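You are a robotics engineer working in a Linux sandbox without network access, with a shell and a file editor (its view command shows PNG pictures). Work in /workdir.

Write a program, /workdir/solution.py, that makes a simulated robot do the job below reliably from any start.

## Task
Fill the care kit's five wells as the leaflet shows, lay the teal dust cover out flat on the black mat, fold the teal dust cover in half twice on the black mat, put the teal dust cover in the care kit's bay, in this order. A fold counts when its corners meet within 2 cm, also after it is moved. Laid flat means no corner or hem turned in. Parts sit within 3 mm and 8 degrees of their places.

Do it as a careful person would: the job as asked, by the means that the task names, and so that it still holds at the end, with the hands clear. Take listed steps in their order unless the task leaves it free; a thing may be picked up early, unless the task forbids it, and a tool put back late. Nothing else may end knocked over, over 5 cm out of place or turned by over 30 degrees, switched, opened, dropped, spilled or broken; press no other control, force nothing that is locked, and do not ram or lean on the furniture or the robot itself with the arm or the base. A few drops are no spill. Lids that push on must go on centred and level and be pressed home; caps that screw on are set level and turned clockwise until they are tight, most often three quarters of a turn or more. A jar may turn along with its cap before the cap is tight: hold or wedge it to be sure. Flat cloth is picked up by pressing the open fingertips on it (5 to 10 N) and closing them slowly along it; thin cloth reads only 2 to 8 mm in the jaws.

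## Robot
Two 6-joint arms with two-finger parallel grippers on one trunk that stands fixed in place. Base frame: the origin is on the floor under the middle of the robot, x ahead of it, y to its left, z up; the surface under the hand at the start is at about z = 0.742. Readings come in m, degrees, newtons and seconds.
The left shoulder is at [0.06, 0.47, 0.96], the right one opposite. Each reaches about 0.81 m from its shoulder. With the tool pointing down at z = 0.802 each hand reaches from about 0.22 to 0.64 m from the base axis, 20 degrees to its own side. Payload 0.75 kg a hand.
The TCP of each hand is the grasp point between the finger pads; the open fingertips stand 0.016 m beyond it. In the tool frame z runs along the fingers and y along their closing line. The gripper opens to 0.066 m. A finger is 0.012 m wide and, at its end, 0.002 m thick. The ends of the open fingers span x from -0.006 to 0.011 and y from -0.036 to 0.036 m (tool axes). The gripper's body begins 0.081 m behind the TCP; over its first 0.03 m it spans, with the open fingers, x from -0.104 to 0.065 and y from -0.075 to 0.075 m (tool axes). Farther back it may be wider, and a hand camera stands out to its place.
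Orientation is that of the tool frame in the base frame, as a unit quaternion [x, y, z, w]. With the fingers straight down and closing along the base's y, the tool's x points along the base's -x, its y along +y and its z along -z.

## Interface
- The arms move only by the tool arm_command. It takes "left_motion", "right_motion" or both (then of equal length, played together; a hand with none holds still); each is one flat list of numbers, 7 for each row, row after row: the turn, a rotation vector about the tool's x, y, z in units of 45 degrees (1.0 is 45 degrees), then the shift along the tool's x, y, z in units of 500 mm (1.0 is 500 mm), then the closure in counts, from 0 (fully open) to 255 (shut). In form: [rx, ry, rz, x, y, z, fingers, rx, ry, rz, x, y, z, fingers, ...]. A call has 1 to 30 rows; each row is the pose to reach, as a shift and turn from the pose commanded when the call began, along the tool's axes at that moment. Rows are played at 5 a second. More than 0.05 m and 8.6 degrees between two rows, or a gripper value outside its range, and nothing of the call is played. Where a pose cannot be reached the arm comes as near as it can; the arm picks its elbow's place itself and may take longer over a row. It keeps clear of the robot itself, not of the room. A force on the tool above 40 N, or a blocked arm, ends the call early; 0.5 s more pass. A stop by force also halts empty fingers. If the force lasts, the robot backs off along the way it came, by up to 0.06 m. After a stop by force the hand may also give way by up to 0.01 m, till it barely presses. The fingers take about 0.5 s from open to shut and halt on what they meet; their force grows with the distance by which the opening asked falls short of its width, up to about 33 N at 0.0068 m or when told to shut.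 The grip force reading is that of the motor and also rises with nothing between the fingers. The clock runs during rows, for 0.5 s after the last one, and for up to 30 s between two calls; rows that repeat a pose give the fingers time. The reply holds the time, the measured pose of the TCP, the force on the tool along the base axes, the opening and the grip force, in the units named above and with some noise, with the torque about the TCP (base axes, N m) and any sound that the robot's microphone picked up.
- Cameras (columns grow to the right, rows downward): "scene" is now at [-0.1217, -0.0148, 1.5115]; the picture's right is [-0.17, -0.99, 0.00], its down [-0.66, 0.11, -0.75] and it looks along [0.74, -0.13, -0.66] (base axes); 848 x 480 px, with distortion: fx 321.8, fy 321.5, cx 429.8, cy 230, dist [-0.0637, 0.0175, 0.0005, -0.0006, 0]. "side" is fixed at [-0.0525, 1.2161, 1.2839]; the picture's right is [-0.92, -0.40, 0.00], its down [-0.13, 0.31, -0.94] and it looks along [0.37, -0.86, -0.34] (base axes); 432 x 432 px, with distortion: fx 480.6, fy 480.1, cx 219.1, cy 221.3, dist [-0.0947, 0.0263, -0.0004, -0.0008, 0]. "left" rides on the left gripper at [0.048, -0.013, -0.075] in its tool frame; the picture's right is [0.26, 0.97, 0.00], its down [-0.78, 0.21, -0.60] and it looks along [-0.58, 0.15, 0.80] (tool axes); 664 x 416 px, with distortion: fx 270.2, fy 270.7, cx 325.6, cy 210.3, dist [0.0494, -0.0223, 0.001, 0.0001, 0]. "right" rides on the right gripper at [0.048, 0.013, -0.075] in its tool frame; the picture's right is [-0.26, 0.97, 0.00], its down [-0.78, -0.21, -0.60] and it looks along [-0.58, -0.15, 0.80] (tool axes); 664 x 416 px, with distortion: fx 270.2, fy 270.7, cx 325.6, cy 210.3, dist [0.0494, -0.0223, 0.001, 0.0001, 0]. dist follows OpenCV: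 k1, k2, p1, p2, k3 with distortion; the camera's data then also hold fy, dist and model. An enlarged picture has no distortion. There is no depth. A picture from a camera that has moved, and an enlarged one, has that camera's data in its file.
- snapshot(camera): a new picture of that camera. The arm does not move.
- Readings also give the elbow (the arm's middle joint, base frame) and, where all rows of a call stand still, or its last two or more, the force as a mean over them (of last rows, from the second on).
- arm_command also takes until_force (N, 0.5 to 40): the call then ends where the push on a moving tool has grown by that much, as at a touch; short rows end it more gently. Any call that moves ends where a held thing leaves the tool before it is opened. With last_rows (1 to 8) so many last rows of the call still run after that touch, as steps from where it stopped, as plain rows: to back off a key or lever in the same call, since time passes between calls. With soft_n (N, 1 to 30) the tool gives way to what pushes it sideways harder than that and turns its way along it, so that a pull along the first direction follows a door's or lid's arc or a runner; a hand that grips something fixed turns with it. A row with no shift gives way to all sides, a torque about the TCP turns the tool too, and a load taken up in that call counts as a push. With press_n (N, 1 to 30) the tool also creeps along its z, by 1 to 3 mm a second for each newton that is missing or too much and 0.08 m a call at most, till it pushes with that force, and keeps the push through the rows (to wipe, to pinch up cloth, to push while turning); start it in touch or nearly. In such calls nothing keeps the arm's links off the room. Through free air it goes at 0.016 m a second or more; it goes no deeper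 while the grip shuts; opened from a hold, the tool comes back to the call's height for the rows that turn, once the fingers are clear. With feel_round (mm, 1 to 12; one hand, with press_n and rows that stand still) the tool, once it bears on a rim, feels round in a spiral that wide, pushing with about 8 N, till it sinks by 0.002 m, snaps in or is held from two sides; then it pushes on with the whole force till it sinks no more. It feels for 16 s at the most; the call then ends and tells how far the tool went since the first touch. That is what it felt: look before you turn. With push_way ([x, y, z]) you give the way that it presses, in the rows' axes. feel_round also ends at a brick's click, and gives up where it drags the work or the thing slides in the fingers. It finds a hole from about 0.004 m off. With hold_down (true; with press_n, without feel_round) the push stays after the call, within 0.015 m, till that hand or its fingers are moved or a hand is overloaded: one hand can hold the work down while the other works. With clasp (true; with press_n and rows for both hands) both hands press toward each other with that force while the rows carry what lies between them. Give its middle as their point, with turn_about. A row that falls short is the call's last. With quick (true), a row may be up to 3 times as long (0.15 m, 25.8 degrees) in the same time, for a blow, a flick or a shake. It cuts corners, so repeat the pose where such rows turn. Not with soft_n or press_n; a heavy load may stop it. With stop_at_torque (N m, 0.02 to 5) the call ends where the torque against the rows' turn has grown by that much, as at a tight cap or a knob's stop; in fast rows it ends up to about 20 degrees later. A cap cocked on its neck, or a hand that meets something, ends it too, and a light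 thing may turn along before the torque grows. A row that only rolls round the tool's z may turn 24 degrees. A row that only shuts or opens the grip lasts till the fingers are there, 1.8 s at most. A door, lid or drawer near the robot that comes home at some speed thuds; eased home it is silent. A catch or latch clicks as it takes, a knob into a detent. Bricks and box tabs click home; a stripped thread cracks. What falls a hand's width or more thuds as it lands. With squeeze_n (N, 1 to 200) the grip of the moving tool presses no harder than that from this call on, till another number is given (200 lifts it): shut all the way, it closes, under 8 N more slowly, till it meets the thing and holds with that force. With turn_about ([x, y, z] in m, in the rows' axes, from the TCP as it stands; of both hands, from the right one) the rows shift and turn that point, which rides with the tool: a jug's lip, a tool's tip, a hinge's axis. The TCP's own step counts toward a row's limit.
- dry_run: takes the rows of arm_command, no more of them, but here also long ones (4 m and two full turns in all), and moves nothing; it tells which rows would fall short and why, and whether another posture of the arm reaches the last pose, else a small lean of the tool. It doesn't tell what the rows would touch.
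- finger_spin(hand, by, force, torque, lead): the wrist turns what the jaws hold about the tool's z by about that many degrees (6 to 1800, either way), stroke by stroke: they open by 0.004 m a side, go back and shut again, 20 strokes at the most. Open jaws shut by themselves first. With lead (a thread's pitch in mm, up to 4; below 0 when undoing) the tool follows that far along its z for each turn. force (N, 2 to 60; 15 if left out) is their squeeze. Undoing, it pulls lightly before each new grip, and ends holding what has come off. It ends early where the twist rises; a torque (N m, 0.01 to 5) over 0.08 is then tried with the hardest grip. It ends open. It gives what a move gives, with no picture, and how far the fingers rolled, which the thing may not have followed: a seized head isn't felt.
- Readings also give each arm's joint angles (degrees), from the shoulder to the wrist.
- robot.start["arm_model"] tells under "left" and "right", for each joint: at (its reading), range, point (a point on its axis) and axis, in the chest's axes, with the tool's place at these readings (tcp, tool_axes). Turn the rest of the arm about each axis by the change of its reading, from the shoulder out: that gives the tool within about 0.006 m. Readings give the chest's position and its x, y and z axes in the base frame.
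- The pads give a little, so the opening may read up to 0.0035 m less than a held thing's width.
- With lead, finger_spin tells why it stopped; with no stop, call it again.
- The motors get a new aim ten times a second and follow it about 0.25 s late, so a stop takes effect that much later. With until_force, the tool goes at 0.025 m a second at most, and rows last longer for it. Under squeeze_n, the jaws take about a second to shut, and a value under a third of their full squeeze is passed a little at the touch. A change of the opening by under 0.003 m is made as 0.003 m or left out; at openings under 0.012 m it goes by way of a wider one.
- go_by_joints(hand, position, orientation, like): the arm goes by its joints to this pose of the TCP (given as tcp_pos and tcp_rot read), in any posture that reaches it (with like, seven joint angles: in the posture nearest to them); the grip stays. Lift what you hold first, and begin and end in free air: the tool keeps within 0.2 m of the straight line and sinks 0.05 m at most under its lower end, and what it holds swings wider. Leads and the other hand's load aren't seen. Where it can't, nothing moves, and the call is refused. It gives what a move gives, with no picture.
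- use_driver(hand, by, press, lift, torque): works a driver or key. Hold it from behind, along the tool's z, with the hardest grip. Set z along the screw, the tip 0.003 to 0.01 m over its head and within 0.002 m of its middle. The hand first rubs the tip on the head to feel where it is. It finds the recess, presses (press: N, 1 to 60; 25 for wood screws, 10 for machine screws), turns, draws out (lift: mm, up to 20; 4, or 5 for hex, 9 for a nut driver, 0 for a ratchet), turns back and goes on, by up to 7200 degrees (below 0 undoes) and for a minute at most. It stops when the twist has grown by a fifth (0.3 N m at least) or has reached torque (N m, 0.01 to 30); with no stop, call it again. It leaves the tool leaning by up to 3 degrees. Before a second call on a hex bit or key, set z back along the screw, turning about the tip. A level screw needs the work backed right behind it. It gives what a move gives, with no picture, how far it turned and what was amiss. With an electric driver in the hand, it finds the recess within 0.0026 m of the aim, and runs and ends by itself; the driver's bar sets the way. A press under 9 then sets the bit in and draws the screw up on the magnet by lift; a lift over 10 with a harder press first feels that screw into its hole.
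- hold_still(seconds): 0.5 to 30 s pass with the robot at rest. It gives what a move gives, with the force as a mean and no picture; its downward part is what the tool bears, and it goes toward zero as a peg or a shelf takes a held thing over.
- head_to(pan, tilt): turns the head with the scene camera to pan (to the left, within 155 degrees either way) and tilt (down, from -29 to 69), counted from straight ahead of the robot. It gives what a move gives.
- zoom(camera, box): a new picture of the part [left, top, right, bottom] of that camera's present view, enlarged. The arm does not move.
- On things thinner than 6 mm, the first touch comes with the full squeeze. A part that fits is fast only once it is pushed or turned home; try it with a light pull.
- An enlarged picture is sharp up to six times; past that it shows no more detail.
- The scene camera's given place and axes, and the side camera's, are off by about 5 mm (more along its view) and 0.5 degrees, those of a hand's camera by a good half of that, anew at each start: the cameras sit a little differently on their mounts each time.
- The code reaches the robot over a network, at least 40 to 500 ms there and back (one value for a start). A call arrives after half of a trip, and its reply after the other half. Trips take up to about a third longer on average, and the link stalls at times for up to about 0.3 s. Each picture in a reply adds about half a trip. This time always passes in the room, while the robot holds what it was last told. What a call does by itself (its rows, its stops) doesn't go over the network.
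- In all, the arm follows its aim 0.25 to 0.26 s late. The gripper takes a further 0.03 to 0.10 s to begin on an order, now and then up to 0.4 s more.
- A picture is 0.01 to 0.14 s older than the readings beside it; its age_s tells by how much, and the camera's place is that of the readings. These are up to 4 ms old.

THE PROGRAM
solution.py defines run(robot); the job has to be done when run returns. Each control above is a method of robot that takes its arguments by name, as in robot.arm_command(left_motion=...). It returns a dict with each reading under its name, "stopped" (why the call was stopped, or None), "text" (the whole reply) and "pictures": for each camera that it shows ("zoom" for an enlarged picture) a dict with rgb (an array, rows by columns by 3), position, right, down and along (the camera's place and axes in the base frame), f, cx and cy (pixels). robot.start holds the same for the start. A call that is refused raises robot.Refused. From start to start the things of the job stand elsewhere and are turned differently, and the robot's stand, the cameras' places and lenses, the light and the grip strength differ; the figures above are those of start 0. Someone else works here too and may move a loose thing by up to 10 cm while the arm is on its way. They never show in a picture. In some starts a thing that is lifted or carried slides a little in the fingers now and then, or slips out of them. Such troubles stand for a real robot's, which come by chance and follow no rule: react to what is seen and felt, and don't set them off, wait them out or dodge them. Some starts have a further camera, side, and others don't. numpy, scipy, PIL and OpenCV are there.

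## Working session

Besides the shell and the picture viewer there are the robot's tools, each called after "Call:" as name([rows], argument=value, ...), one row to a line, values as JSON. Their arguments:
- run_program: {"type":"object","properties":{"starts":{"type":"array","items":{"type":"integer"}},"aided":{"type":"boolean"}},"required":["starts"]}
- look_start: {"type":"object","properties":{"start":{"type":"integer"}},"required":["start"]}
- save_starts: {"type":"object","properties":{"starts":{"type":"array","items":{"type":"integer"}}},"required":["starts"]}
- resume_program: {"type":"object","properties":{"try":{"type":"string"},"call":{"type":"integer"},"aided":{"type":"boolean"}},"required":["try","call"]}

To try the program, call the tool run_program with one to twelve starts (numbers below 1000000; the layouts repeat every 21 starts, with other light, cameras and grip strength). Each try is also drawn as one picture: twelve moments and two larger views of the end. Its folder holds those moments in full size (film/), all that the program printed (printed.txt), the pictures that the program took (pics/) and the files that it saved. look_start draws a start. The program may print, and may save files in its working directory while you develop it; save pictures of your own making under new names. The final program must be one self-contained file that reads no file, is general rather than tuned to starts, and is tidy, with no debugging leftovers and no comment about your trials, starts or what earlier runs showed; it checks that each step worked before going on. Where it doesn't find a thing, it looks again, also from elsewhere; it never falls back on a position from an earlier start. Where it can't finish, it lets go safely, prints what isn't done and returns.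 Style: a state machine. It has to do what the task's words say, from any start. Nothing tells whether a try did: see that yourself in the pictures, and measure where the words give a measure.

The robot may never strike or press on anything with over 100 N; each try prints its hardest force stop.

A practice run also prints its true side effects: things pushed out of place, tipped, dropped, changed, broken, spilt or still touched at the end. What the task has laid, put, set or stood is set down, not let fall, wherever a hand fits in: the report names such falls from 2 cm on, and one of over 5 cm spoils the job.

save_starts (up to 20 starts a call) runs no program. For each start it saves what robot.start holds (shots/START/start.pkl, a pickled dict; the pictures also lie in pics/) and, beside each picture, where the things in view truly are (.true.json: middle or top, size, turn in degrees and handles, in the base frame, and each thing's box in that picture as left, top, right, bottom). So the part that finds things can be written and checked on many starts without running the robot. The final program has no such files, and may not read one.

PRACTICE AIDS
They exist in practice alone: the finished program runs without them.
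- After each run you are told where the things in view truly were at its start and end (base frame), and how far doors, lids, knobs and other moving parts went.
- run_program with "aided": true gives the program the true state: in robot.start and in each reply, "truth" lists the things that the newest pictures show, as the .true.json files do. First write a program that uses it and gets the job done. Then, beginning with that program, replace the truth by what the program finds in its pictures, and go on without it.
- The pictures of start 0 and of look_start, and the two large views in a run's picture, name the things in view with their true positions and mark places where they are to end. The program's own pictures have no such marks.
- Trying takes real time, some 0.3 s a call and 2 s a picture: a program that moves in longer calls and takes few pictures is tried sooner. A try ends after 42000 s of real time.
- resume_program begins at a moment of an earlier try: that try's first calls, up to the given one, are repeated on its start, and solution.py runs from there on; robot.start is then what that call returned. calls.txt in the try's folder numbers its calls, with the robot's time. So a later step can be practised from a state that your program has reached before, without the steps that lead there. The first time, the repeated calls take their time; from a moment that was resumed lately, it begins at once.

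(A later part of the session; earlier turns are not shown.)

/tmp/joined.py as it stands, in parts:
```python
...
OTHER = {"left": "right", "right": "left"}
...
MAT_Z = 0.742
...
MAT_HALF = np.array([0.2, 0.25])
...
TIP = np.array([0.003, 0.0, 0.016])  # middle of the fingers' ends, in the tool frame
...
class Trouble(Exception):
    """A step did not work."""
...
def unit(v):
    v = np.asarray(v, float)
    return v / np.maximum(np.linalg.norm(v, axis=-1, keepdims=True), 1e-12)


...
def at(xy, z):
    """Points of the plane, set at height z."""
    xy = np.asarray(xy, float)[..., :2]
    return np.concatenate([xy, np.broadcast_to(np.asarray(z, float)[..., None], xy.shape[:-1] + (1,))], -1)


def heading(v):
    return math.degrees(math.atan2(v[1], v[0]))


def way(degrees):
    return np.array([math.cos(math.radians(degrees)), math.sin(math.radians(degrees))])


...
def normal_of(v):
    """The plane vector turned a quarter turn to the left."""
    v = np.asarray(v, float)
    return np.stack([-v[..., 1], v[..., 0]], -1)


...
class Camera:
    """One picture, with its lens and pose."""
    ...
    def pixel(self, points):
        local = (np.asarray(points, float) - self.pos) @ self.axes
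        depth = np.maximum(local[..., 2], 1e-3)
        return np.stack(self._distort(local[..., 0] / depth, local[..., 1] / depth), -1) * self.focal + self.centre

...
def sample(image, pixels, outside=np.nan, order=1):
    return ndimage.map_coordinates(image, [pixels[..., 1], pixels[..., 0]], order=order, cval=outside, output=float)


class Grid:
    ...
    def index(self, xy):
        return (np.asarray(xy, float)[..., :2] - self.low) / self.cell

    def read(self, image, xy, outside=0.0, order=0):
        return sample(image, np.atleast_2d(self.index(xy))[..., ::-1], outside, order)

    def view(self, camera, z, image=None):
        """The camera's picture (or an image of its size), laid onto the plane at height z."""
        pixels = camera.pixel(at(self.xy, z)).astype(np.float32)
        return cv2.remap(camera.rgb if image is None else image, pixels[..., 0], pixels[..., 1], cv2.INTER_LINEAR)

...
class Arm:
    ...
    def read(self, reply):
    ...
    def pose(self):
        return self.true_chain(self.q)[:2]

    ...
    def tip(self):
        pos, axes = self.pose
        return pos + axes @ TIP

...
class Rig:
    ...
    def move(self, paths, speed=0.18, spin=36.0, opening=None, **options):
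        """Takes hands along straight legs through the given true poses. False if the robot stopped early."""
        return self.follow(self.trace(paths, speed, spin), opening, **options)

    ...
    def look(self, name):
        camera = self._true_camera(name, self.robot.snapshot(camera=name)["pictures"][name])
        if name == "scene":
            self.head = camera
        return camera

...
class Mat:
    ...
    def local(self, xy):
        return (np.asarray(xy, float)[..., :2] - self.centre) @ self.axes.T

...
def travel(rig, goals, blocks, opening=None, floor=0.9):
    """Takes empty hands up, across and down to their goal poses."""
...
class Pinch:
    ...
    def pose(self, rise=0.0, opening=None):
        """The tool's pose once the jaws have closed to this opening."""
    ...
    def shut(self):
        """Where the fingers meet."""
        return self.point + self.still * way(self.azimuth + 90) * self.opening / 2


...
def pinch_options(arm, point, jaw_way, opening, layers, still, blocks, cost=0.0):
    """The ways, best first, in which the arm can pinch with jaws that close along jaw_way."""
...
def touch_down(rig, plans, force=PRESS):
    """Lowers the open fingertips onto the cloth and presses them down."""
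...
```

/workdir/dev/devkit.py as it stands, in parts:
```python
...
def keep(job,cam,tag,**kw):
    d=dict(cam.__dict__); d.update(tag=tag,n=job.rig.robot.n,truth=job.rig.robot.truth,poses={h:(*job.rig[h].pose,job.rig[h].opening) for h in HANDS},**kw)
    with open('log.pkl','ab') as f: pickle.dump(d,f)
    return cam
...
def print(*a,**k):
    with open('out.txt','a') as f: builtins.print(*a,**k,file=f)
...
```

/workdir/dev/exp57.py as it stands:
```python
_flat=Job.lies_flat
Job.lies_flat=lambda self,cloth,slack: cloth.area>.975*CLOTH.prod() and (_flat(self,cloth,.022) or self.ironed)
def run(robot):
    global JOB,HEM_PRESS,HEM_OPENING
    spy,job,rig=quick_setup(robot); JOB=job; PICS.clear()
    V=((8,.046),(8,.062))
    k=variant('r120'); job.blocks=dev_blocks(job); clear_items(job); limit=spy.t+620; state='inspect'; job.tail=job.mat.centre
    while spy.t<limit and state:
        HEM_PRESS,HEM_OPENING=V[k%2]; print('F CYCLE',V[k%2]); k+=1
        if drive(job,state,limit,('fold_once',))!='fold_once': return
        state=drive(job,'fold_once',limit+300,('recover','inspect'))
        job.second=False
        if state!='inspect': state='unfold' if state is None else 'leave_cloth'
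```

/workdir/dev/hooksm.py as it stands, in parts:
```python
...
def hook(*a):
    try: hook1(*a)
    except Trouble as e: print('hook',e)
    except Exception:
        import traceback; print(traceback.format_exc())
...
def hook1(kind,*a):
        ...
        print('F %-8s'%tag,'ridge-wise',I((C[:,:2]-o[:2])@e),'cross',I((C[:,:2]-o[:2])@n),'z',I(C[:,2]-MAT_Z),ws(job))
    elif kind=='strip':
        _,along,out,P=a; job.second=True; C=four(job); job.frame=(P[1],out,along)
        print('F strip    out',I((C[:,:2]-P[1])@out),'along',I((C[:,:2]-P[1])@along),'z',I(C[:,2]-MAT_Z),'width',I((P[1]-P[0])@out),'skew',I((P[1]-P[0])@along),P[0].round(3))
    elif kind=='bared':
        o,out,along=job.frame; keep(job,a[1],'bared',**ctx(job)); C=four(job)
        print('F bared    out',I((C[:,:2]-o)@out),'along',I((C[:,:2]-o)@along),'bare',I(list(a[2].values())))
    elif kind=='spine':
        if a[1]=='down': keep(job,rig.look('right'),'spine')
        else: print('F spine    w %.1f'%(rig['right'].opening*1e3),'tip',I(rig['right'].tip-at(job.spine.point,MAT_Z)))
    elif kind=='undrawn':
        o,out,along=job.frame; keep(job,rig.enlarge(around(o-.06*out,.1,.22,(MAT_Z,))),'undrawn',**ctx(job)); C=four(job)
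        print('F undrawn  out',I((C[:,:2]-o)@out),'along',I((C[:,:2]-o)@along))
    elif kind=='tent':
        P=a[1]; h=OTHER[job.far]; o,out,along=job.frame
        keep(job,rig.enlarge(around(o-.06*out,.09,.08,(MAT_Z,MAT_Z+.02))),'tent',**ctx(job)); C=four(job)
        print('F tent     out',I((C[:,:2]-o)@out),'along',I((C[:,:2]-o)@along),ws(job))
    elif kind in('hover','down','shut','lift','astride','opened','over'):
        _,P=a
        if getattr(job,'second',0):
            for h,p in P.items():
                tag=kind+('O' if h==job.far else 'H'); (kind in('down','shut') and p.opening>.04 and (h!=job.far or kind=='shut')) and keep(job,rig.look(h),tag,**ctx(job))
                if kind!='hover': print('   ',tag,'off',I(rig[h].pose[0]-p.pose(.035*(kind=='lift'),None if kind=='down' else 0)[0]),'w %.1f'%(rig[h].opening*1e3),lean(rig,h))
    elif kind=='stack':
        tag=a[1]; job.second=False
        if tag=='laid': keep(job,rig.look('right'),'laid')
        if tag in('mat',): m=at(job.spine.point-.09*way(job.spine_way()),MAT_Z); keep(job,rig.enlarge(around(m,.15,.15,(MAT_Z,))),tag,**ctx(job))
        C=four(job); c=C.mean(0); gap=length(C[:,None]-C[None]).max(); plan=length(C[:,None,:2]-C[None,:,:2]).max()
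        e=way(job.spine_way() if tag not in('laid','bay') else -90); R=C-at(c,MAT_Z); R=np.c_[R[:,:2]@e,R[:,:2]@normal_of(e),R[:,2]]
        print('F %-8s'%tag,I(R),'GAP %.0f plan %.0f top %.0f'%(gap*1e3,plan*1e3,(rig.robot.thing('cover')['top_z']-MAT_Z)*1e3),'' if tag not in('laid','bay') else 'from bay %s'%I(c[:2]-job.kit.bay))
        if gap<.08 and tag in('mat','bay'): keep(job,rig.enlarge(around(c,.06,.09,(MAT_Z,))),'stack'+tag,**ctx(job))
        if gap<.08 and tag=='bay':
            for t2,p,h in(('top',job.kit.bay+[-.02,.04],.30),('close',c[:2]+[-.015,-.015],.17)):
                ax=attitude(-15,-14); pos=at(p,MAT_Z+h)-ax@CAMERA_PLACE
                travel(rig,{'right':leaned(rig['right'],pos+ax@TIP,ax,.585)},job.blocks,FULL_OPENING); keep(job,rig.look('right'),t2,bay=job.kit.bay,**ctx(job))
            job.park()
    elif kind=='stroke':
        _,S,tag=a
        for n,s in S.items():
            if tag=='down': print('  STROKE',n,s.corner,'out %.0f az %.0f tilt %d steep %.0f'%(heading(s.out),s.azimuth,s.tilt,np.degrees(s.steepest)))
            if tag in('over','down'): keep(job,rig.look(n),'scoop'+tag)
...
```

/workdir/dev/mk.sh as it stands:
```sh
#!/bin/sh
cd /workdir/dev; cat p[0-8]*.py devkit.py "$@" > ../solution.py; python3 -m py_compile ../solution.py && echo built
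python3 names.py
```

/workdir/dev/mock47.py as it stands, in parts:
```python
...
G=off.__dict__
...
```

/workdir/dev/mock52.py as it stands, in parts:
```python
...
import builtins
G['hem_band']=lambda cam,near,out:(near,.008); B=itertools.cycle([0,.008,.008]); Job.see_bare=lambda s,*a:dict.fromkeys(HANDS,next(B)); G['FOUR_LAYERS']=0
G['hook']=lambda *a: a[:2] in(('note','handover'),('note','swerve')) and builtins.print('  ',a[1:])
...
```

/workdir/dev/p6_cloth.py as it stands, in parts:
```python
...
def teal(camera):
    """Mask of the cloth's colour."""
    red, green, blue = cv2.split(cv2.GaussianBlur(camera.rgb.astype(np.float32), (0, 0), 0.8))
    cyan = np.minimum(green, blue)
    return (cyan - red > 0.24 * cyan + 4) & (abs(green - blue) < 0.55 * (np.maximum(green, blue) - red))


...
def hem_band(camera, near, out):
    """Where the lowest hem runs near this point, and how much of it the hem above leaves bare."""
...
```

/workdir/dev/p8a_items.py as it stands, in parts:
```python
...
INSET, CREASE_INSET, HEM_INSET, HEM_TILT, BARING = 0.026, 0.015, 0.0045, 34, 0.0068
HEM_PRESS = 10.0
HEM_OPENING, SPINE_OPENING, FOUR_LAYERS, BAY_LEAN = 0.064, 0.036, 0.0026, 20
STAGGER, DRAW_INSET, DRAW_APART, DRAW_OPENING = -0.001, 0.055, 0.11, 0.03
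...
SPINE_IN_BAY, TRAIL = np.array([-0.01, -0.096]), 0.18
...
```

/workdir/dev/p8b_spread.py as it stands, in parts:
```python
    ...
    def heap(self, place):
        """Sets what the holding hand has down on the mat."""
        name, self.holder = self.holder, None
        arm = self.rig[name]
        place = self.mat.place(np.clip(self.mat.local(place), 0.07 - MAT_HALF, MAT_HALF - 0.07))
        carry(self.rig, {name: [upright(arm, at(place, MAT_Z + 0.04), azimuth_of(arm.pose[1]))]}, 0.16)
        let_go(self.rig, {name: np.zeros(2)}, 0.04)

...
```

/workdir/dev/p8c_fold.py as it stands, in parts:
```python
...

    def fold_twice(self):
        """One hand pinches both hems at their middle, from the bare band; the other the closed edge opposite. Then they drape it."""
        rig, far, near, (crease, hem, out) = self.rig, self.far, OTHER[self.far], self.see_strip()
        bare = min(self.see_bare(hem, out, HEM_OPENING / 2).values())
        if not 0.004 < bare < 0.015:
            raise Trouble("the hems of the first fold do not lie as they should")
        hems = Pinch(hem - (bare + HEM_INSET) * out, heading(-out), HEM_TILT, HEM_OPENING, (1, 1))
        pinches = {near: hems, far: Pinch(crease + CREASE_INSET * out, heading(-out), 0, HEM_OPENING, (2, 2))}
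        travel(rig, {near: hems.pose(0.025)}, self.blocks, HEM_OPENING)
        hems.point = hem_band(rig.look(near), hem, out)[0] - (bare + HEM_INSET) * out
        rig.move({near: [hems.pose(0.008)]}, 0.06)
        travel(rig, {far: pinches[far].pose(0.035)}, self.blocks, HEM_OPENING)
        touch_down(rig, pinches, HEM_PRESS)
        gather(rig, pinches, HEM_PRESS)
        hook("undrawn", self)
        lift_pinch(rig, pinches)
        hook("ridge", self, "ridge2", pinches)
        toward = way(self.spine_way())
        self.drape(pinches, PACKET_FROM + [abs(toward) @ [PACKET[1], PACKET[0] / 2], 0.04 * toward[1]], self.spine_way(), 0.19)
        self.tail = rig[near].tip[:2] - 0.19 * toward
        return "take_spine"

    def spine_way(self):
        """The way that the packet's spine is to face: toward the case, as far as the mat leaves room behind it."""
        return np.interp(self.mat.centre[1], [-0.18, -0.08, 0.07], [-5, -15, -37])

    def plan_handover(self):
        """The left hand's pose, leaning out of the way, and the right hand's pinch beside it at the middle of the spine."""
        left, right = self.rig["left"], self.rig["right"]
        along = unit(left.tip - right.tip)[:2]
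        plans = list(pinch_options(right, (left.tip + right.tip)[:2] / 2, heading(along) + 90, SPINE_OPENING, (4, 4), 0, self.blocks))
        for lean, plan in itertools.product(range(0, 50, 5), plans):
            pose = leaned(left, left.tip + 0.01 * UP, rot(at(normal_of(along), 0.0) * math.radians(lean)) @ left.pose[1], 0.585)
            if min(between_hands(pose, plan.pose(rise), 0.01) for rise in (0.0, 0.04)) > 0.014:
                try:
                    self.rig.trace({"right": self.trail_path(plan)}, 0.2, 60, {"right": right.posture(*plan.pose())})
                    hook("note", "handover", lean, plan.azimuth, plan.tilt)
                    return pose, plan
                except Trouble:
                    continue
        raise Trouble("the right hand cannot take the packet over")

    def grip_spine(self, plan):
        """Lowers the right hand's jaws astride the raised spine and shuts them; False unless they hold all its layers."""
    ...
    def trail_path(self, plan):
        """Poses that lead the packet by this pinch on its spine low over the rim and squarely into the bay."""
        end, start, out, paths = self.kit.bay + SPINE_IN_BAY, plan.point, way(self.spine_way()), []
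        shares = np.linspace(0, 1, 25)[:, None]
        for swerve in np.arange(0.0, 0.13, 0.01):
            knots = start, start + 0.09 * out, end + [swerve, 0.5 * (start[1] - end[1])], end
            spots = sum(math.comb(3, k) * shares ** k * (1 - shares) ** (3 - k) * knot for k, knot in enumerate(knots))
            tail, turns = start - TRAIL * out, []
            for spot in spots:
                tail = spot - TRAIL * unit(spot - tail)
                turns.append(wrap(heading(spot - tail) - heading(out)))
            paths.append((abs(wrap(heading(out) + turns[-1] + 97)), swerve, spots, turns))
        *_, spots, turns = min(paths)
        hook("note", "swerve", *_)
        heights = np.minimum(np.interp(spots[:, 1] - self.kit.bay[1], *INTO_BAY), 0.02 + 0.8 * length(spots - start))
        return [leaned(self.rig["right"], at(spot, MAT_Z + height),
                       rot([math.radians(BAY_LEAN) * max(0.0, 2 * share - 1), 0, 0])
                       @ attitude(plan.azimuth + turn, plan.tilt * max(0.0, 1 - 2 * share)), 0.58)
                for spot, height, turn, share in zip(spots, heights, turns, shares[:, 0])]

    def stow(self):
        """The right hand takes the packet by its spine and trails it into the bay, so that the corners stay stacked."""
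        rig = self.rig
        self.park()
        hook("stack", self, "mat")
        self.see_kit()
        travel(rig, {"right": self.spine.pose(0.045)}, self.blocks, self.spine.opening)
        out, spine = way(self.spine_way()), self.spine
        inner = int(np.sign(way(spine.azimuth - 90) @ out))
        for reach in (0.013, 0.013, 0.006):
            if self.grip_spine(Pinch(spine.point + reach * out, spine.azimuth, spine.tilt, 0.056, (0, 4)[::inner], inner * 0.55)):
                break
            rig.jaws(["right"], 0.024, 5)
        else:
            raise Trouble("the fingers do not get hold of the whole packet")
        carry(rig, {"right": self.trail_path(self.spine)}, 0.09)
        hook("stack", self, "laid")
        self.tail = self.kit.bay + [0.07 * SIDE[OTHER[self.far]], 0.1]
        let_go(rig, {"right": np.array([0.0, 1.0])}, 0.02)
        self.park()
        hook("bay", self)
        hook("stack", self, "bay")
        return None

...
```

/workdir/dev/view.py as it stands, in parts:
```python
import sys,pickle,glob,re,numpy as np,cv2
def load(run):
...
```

View /workdir/pics/b.png

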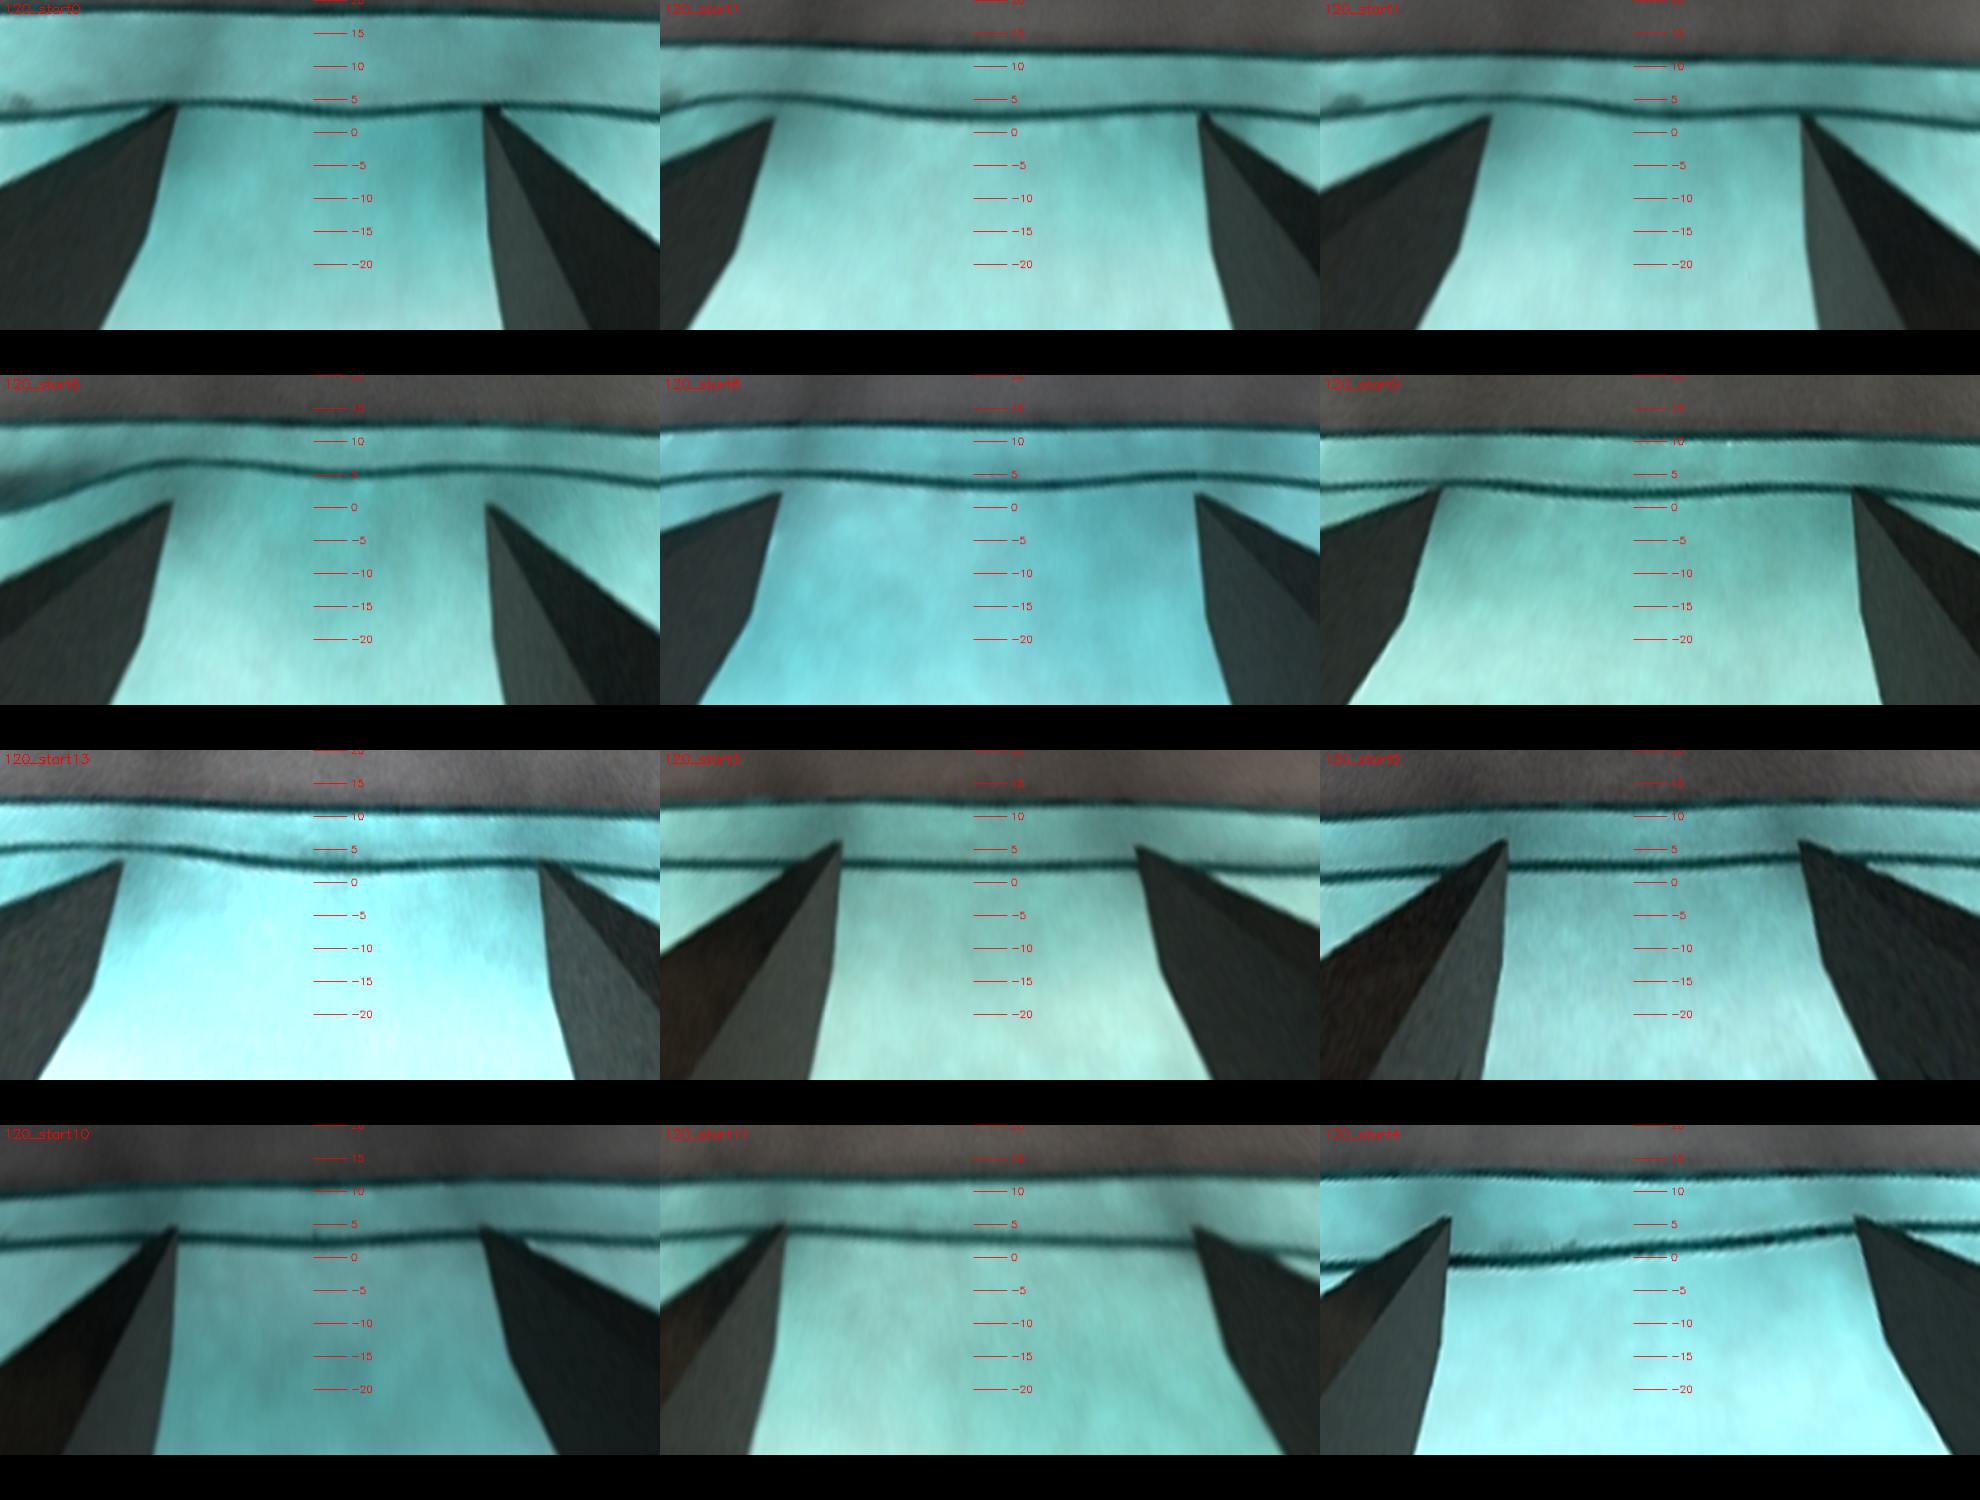

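```bash
cd /workdir/dev; ls -l --time-style=full-iso ../runs/120_start14/ | awk '{print $6,$7,$9}' | sort | tail -3; ls -ld --time-style=full-iso cache/var_r120_* ../runs/120_start14 | awk '{print $7,$9}' | sort | sed -n '1p;$p'; ls -l --time-style=full-iso /tmp/bash_jobs.*/ | tail -5
cat >> p6_cloth.py <<'E'


def finger_lead(camera, plan, out):
    """How far the open fingertips, which touch the cloth, stand out beyond its upper hem."""
    edge, bare = hem_band(camera, plan.point, out)
    steps, aside = np.arange(-0.02, -0.0015, 0.00025), np.linspace(-0.005, 0.005, 21)
    cloth, leads = teal(camera).astype(np.float32), []
    for side in (-1, 1):
        places = edge + steps[:, None, None] * out + (side * plan.opening / 2 + aside)[:, None] * normal_of(out)
        hidden = (sample(cloth, camera.pixel(at(places, MAT_Z + 0.002)), 0.0) < 0.5).any(1)
        leads.append(steps[np.argmin(np.r_[hidden[:-1], False])] + bare)
    return np.array(leads)
E
./mk.sh hooksm.py exp57.py >/dev/null; cat > t5.py <<'E'
from mock47 import *
import view
for run in sys.argv[1:]:
  for e in view.load(run):
    h=OTHER[e['far']] if e.get('far') else None
    if e['tag']!='downH' or e['poses'][h][2]<.04: continue
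    cam=Camera.__new__(Camera); cam.__dict__.update(e); p,R,w=e['poses'][h]; tip=p+R@TIP; o=-unit(R[:2,2])
    pl=G['Pinch'](tip[:2],0,0,w,(1,1)); print(run,h,(G['finger_lead'](cam,pl,o)*1e3).round(1),round(G['hem_band'](cam,tip[:2],o)[1]*1e3,1))
E
python3 t5.py 120_start{0,1,6,8,9,13,3,5,10,11,4} 119_start{0,1,3,4,5,8,10,11,12,13}
```

```text
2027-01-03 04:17:59.214858732 out.txt
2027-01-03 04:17:59.246858734 ckpt_264.pkl
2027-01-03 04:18:15.490859419 film
03:53:23.186796476 cache/var_r120_0
04:18:15.514859420 ../runs/120_start14
total 4
drwx------ 2 agent agent 4096 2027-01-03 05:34:12.701388139 +0000 14a800c0ef86
120_start0 right [-1.5  0.3] 15.5
120_start1 right [-1.2 -1.7] 10.3
120_start1 right [-2.  -1.2] 8.8
120_start6 right [-6.5 -5.5] 8.0
120_start8 right [-3.5 -2. ] 9.5
120_start9 right [0.  0.3] 9.3
120_start13 right [-0.5 -0.7] 9.0
120_start3 left [3.8 3.5] 9.8
120_start5 left [2.  2.8] 9.5
120_start10 left [1. 1.] 9.3
120_start11 left [4.5 1.5] 9.5
120_start4 left [3.3 3. ] 11.8
119_start0 right [2.  1.3] 10.0
119_start1 right [-2.7 -2.5] 10.3
119_start1 right [2.3 2.3] 11.3
119_start3 left [5.3 3.5] 10.3
119_start5 left [2.8 3.8] 8.0
119_start8 right [-0.5 -0.5] 19.5
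119_start10 left [3.3 4. ] 10.8
119_start11 left [4.3 1.8] 10.0
119_start13 right [2.5 1.8] 10.3
```

```bash
cd /workdir/dev; cat > seq.sh <<'E'
#!/bin/bash
for d in "$@"; do echo "== ${d##*start}: $(grep -E '^== STATE|missed|TROUBLE|SLIP|Traceback|^flat\?' ../runs/$d/out.txt | sed -E 's/^== STATE (unfold|fold_once) [0-9]+ t ([0-9]+)/\1@\2/; s/^== STATE ([a-z_]+) [0-9]+ t ([0-9]+)/\1/; s/a pinch missed.*/MISS/; s/^flat\? ([0-9.]+).*/?/; s/inspect/|/; s/pick_up/P/; s/take_tail/T/; s/lay_out/L/; s/^trail/t/;s/fold_once/F1/;s/fold_twice/F2/;s/bare_hem//;s/take_spine//;s/SLIP.*/SLIP/' | cut -c1-44 | tr '\n' ' ' | tr -s ' ')"; done
E
chmod +x seq.sh; ./seq.sh 120_start{0,1,3,4,5,6,8,9,10,11,13,14}; python3 view.py 'inspect|unfold' 10 198 120_start{0,3,4,5,9,10,11,13,14}
```

```text
== 0: | P t T L | L | L | L | L | ? smooth | ? F1@307 F2 stow unfold@475 t T L | P t T L | 
== 1: | P t T L | L | ? smooth | ? F1@191 F2 stow TROUBLE the fingers do not get hold of the w leave_cloth unfold@390 t T L | L | ? smooth | ? F1@554 F2 stow TROUBLE the fingers do not get hold of the w 
== 3: | P t T L | L | ? smooth | ? F1@181 F2 stow unfold@372 t T | P t T L | L | ? MISS | MISS | L | L 
== 4: | P t T L | L | ? L | ? smooth | ? F1@262 F2 stow unfold@463 t T | P t T L | L | 
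== 5: | P t T L | MISS | MISS | L | L | ? smooth | ? F1@297 F2 stow unfold@482 t T L | L | P t T L 
== 6: | P t T L | L | ? L | ? smooth | ? F1@234 F2 stow TROUBLE the fingers do not get hold of the w leave_cloth unfold@419 t T L | L | L | ? L | P t 
== 8: | P t T L | L | P t T L | L | ? smooth | ? F1@316 F2 stow TROUBLE the fingers do not get hold of the w leave_cloth unfold@514 t T L | P t T L 
== 9: | P t T L | L | ? smooth | ? F1@211 F2 stow unfold@402 t T L | L | P t T L | P t T 
== 10: | P t T L | L | L | L | ? L | L | ? smooth | ? F1@389 F2 stow unfold@595 t T | P t 
== 11: | P t T L | MISS | L | ? smooth | ? F1@223 F2 stow unfold@422 t T L | MISS | L | L | P t T 
== 13: | P t T L | L | ? L | ? L | ? smooth | ? F1@263 F2 stow unfold@445 t T L | P t T L | MISS | MISS | 
== 14: | P t T L | L | L | ? smooth | ? F1@240 F2 TROUBLE the hems of the first fold do not li leave_cloth unfold@292 t T L SLIP recover t T L | L | L | P t T L | L 
97
```

View /workdir/pics/a.png

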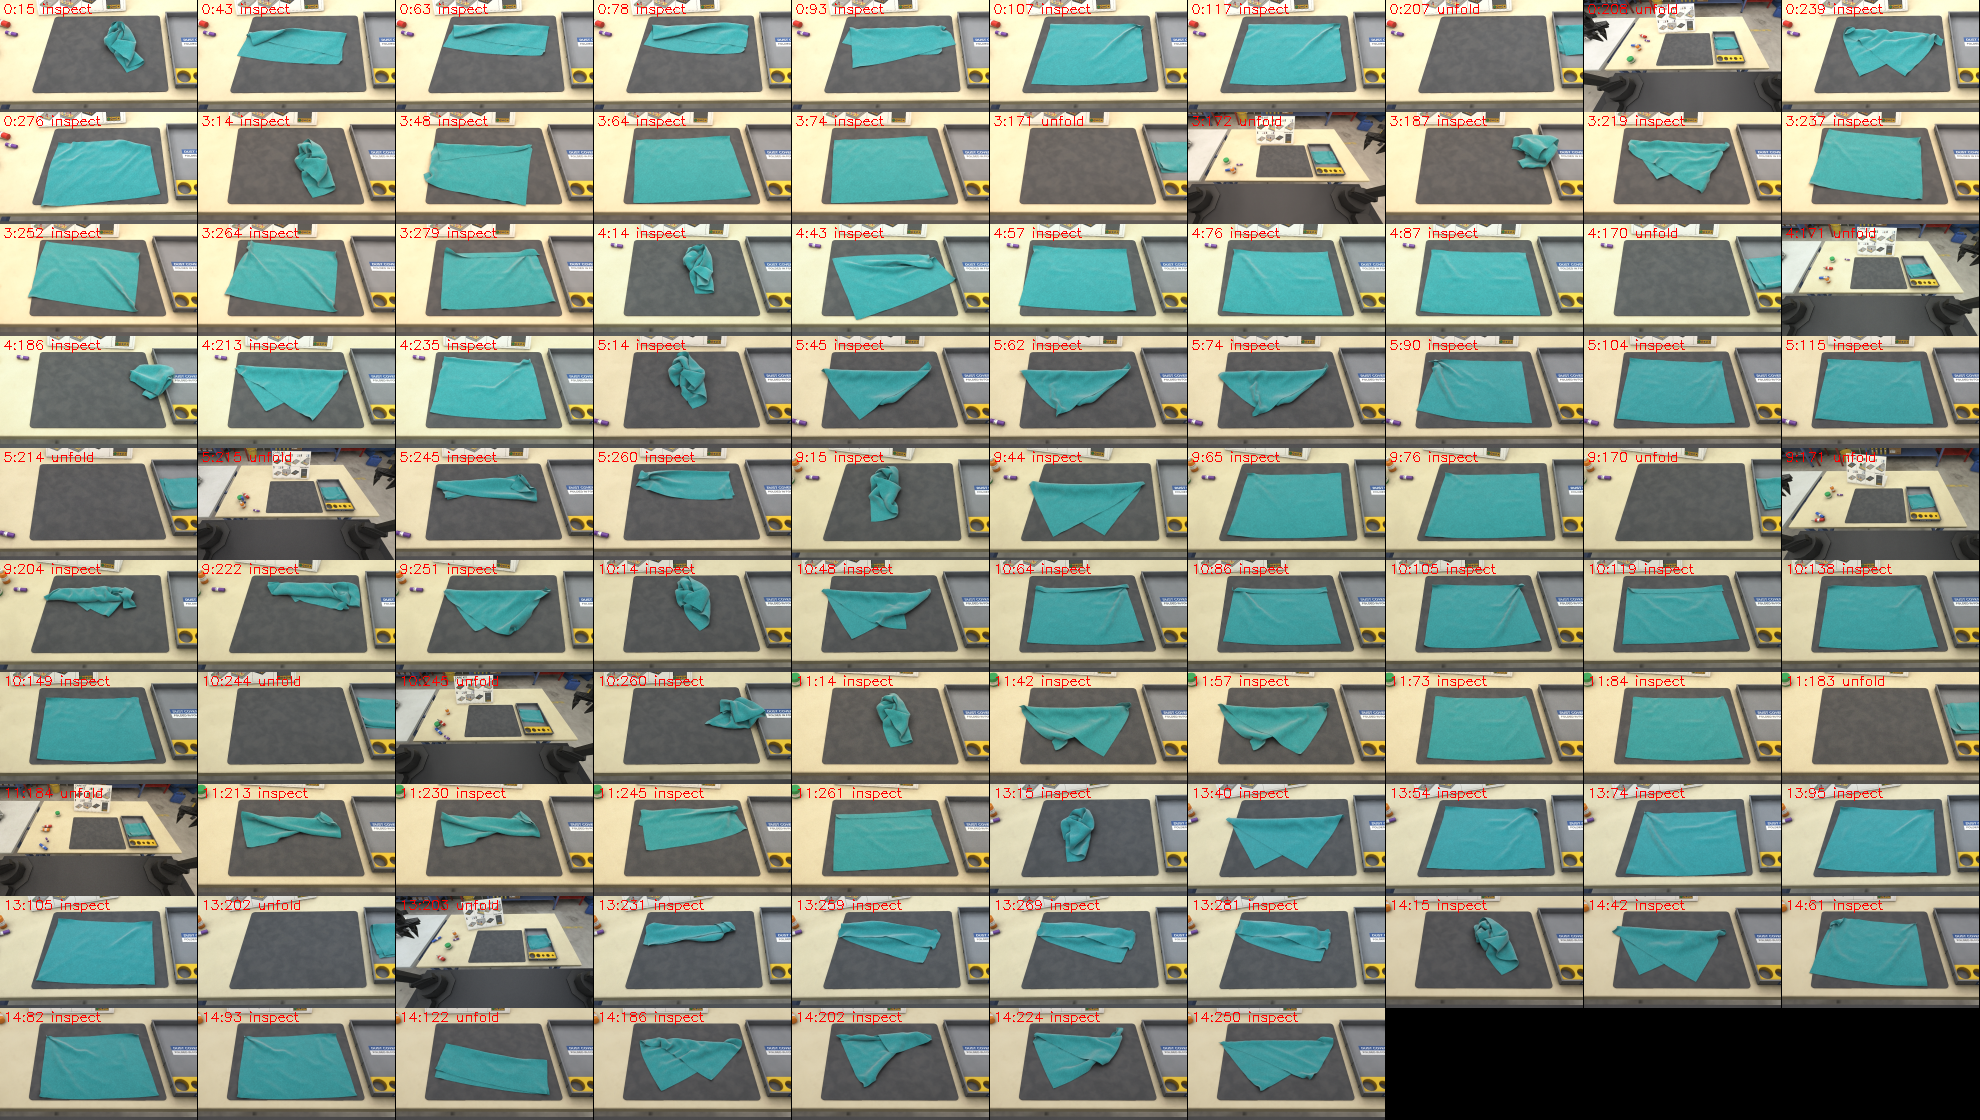

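```bash
cd /workdir/dev; python3 - <<'E'
s=open('p8c_fold.py').read()
s=s.replace('''        rig.move({near: [hems.pose(0.008)]}, 0.06)
        travel(rig, {far: pinches[far].pose(0.035)}, self.blocks, HEM_OPENING)
        touch_down(rig, pinches, HEM_PRESS)
''','''        self.set_on_band(near, hems, out)
        travel(rig, {far: pinches[far].pose(0.035)}, self.blocks, HEM_OPENING)
        touch_down(rig, {far: pinches[far]}, HEM_PRESS)
''')
s=s.replace('''    def fold_twice(self):''','''    def set_on_band(self, name, plan, out):
        """Presses the fingertips down on the bare band, and sets them anew till they are just outside the upper hem."""
        rig = self.rig
        for _ in range(5):
            touch_down(rig, {name: plan}, HEM_PRESS)
            short = HEM_LEAD - finger_lead(rig.look(name), plan, out).mean()
            hook("note", "lead", round((HEM_LEAD - short) * 1e3, 1))
            if abs(short) < 0.0013:
                return
            rig.move({name: [plan.pose(0.022)]}, 0.06)
            plan.point = plan.point + np.clip(0.8 * short, -0.006, 0.006) * out
        raise Trouble("the fingertips do not find the lower hem")

    def fold_twice(self):''')
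s=s.replace('''        plans = list(pinch_options(right, (left.tip + right.tip)[:2] / 2, heading(along) + 90, SPINE_OPENING, (4, 4), 0, self.blocks))
''','''        point = (left.tip + right.tip)[:2] / 2 - 0.009 * normal_of(along)
        plans = list(pinch_options(right, point, heading(along) + 90, SPINE_OPENING, (2, 4), 0.85, self.blocks))
''')
a=s.index("        out, spine = way(self.spine_way()), self.spine"); b=s.index("                break\n",a)
s=s[:a]+'''        self.spine.point = self.spine.point - 0.002 * way(self.spine_way())
        for self.spine.opening in (0.056, 0.06, 0.064):
            if self.grip_spine(self.spine):
'''+s[b:]
s=s.replace("end, start, out, paths = self.kit.bay + SPINE_IN_BAY, plan.point,","end, start, out, paths = self.kit.bay + SPINE_IN_BAY, plan.shut(),")
open('p8c_fold.py','w').write(s)
s=open('p8a_items.py').read()
s=s.replace("HEM_PRESS = 10.0","HEM_PRESS, HEM_LEAD = 8.0, 0.0026").replace("= 0.064, 0.036, 0.0026, 20","= 0.046, 0.046, 0.0026, 20")
open('p8a_items.py','w').write(s)
s=open('p8b_spread.py').read()
s=s.replace("np.clip(self.mat.local(place), 0.07 - MAT_HALF, MAT_HALF - 0.07)","np.clip(self.mat.local(place), [0.1, 0.17] - MAT_HALF, MAT_HALF - [0.1, 0.13])")
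open('p8b_spread.py','w').write(s)
s=open('hooksm.py').read()
s=s.replace("(kind in('down','shut') and p.opening>.04 and (h!=job.far or kind=='shut'))","(kind=='shut' and h!=job.far)")
s=s.replace("('top',job.kit.bay+[-.02,.04],.30),('close',c[:2]+[-.015,-.015],.17)","('close',c[:2]+[-.025,-.015],.17),")
s=s.replace("if a[1]=='down': keep(job,rig.look('right'),'spine')","if a[1]=='down': pass")
s=s.replace("if tag=='laid': keep(job,rig.look('right'),'laid')","if tag in('laid','handed'): rig.look('scene')")
open('hooksm.py','w').write(s)
E
sed -e "s/V=((8,.046),(8,.062))/V=((8,.046),(8,.040))/; s/r120/r121/; s/spy.t+620/spy.t+1000/" exp57.py > exp58.py; ./mk.sh hooksm.py exp58.py; sed -i "s/^G\['hem_band'\]=/G['finger_lead']=lambda *a:np.array([.0026]); G['hem_band']=/" mock52.py; python3 mock52.py "[0,1,2,4]" "" | grep -v "^\[" | grep -v swerve; sed -n '/def plan_handover/,/def trail_path/p' p8c_fold.py | head -20
```

```text
built
undefined []
===== 0 0.12 [0.4804 0.1259]
   fold_once t35 g35 b100 l str 0.467 q5 0.70 ln 3 r str 0.585 q5 0.96 ln 10
   bare_hem t55 g59 b70 l str 0.468 q5 0.80 ln 1 r str 0.581 q5 1.05 ln 12
   fold_twice t96 g22 b21 l str 0.583 q5 0.82 ln 24 r str 0.580 q5 0.14 ln 34
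   leans [array([23., -3.]), array([ 0., 32.])]
   ('handover', 25, 52.991963330919816, 34)
   take_spine t123 g21 b24 l str 0.588 q5 0.80 ln 36 r str 0.496 q5 0.18 ln 35
   stow t152 g36 b100 l str 0.408 q5 1.55 ln 0 r str 0.579 q5 0.31 ln 35
===== 1 0.07 [0.4834 0.0737]
   fold_once t34 g70 b100 l str 0.492 q5 0.74 ln 1 r str 0.587 q5 0.98 ln 12
   bare_hem t55 g59 b69 l str 0.473 q5 0.84 ln 1 r str 0.585 q5 1.09 ln 12
   fold_twice t96 g23 b17 l str 0.584 q5 0.87 ln 24 r str 0.584 q5 0.17 ln 34
   leans [array([23., -3.]), array([-0., 32.])]
   ('handover', 20, 53.00165080423258, 34)
   take_spine t123 g32 b15 l str 0.584 q5 0.84 ln 35 r str 0.502 q5 0.21 ln 35
   stow t152 g36 b100 l str 0.412 q5 1.57 ln 0 r str 0.578 q5 0.34 ln 35
===== 2 -0.18 [ 0.4753 -0.1775]
   fold_once t35 g45 b100 l str 0.585 q5 0.61 ln 23 r str 0.453 q5 0.72 ln 4
   bare_hem t56 g59 b69 l str 0.584 q5 1.06 ln 23 r str 0.471 q5 0.81 ln 1
   fold_twice t96 g23 b16 l str 0.583 q5 0.55 ln 34 r str 0.581 q5 1.06 ln 7
   leans [array([ -0., -32.]), array([-0.,  0.])]
   ('handover', 0, 264.7348687122507, -28)
   take_spine t125 g36 b18 l str 0.567 q5 0.89 ln 34 r str 0.583 q5 0.97 ln 29
   stow t162 g36 b100 l str 0.411 q5 1.52 ln 0 r str 0.585 q5 0.78 ln 29
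===== 4 -0.08 [ 0.4824 -0.0839]
   fold_once t34 g55 b100 l str 0.586 q5 0.95 ln 10 r str 0.485 q5 0.70 ln 3
   bare_hem t55 g59 b70 l str 0.585 q5 1.05 ln 12 r str 0.467 q5 0.80 ln 1
   fold_twice t95 g23 b7 l str 0.584 q5 0.66 ln 36 r str 0.582 q5 1.05 ln 6
   leans [array([  3., -33.]), array([-0.,  0.])]
   ('handover', 5, 75.35041415321461, 40)
   take_spine t130 g27 b25 l str 0.582 q5 1.01 ln 41 r str 0.576 q5 0.64 ln 40
   stow t164 g26 b100 l str 0.409 q5 1.55 ln 0 r str 0.577 q5 0.49 ln 40
    def plan_handover(self):
        """The left hand's pose, leaning out of the way, and the right hand's pinch beside it at the middle of the spine."""
        left, right = self.rig["left"], self.rig["right"]
        along = unit(left.tip - right.tip)[:2]
        point = (left.tip + right.tip)[:2] / 2 - 0.009 * normal_of(along)
        plans = list(pinch_options(right, point, heading(along) + 90, SPINE_OPENING, (2, 4), 0.85, self.blocks))
        for lean, plan in itertools.product(range(0, 50, 5), plans):
            pose = leaned(left, left.tip + 0.01 * UP, rot(at(normal_of(along), 0.0) * math.radians(lean)) @ left.pose[1], 0.585)
            if min(between_hands(pose, plan.pose(rise), 0.01) for rise in (0.0, 0.04)) > 0.014:
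                try:
                    self.rig.trace({"right": self.trail_path(plan)}, 0.2, 60, {"right": right.posture(*plan.pose())})
                    hook("note", "handover", lean, plan.azimuth, plan.tilt)
                    return pose, plan
                except Trouble:
                    continue
        raise Trouble("the right hand cannot take the packet over")

    def grip_spine(self, plan):
        """Lowers the right hand's jaws astride the raised spine and shuts them; False unless they hold all its layers."""
        rig = self.rig
```

```bash
cd /workdir/dev; sed -i 's/SPINE_OPENING, (2, 4), 0.85/SPINE_OPENING, (0, 4), 0.85/' p8c_fold.py; grep -n "def normal_of" -A3 p1_base.py; ./mk.sh hooksm.py exp58.py; python3 mock52.py "[0,1,2,4]" "" | grep -E "TROUBLE|handover|stow"
```

```text
72:def normal_of(v):
73-    """The plane vector turned a quarter turn to the left."""
74-    v = np.asarray(v, float)
75-    return np.stack([-v[..., 1], v[..., 0]], -1)
built
undefined []
   ('handover', 25, 52.991963330919816, 34)
   stow t152 g35 b100 l str 0.408 q5 1.55 ln 0 r str 0.579 q5 0.31 ln 35
   ('handover', 15, 53.00165080423258, 40)
   stow t152 g25 b100 l str 0.412 q5 1.57 ln 0 r str 0.575 q5 0.19 ln 40
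   ('handover', 0, 264.7348687122507, -34)
   stow t162 g20 b100 l str 0.411 q5 1.52 ln 0 r str 0.573 q5 0.70 ln 35
   ('handover', 5, 75.35041415321461, 40)
   stow t164 g25 b100 l str 0.409 q5 1.55 ln 0 r str 0.577 q5 0.49 ln 40
```

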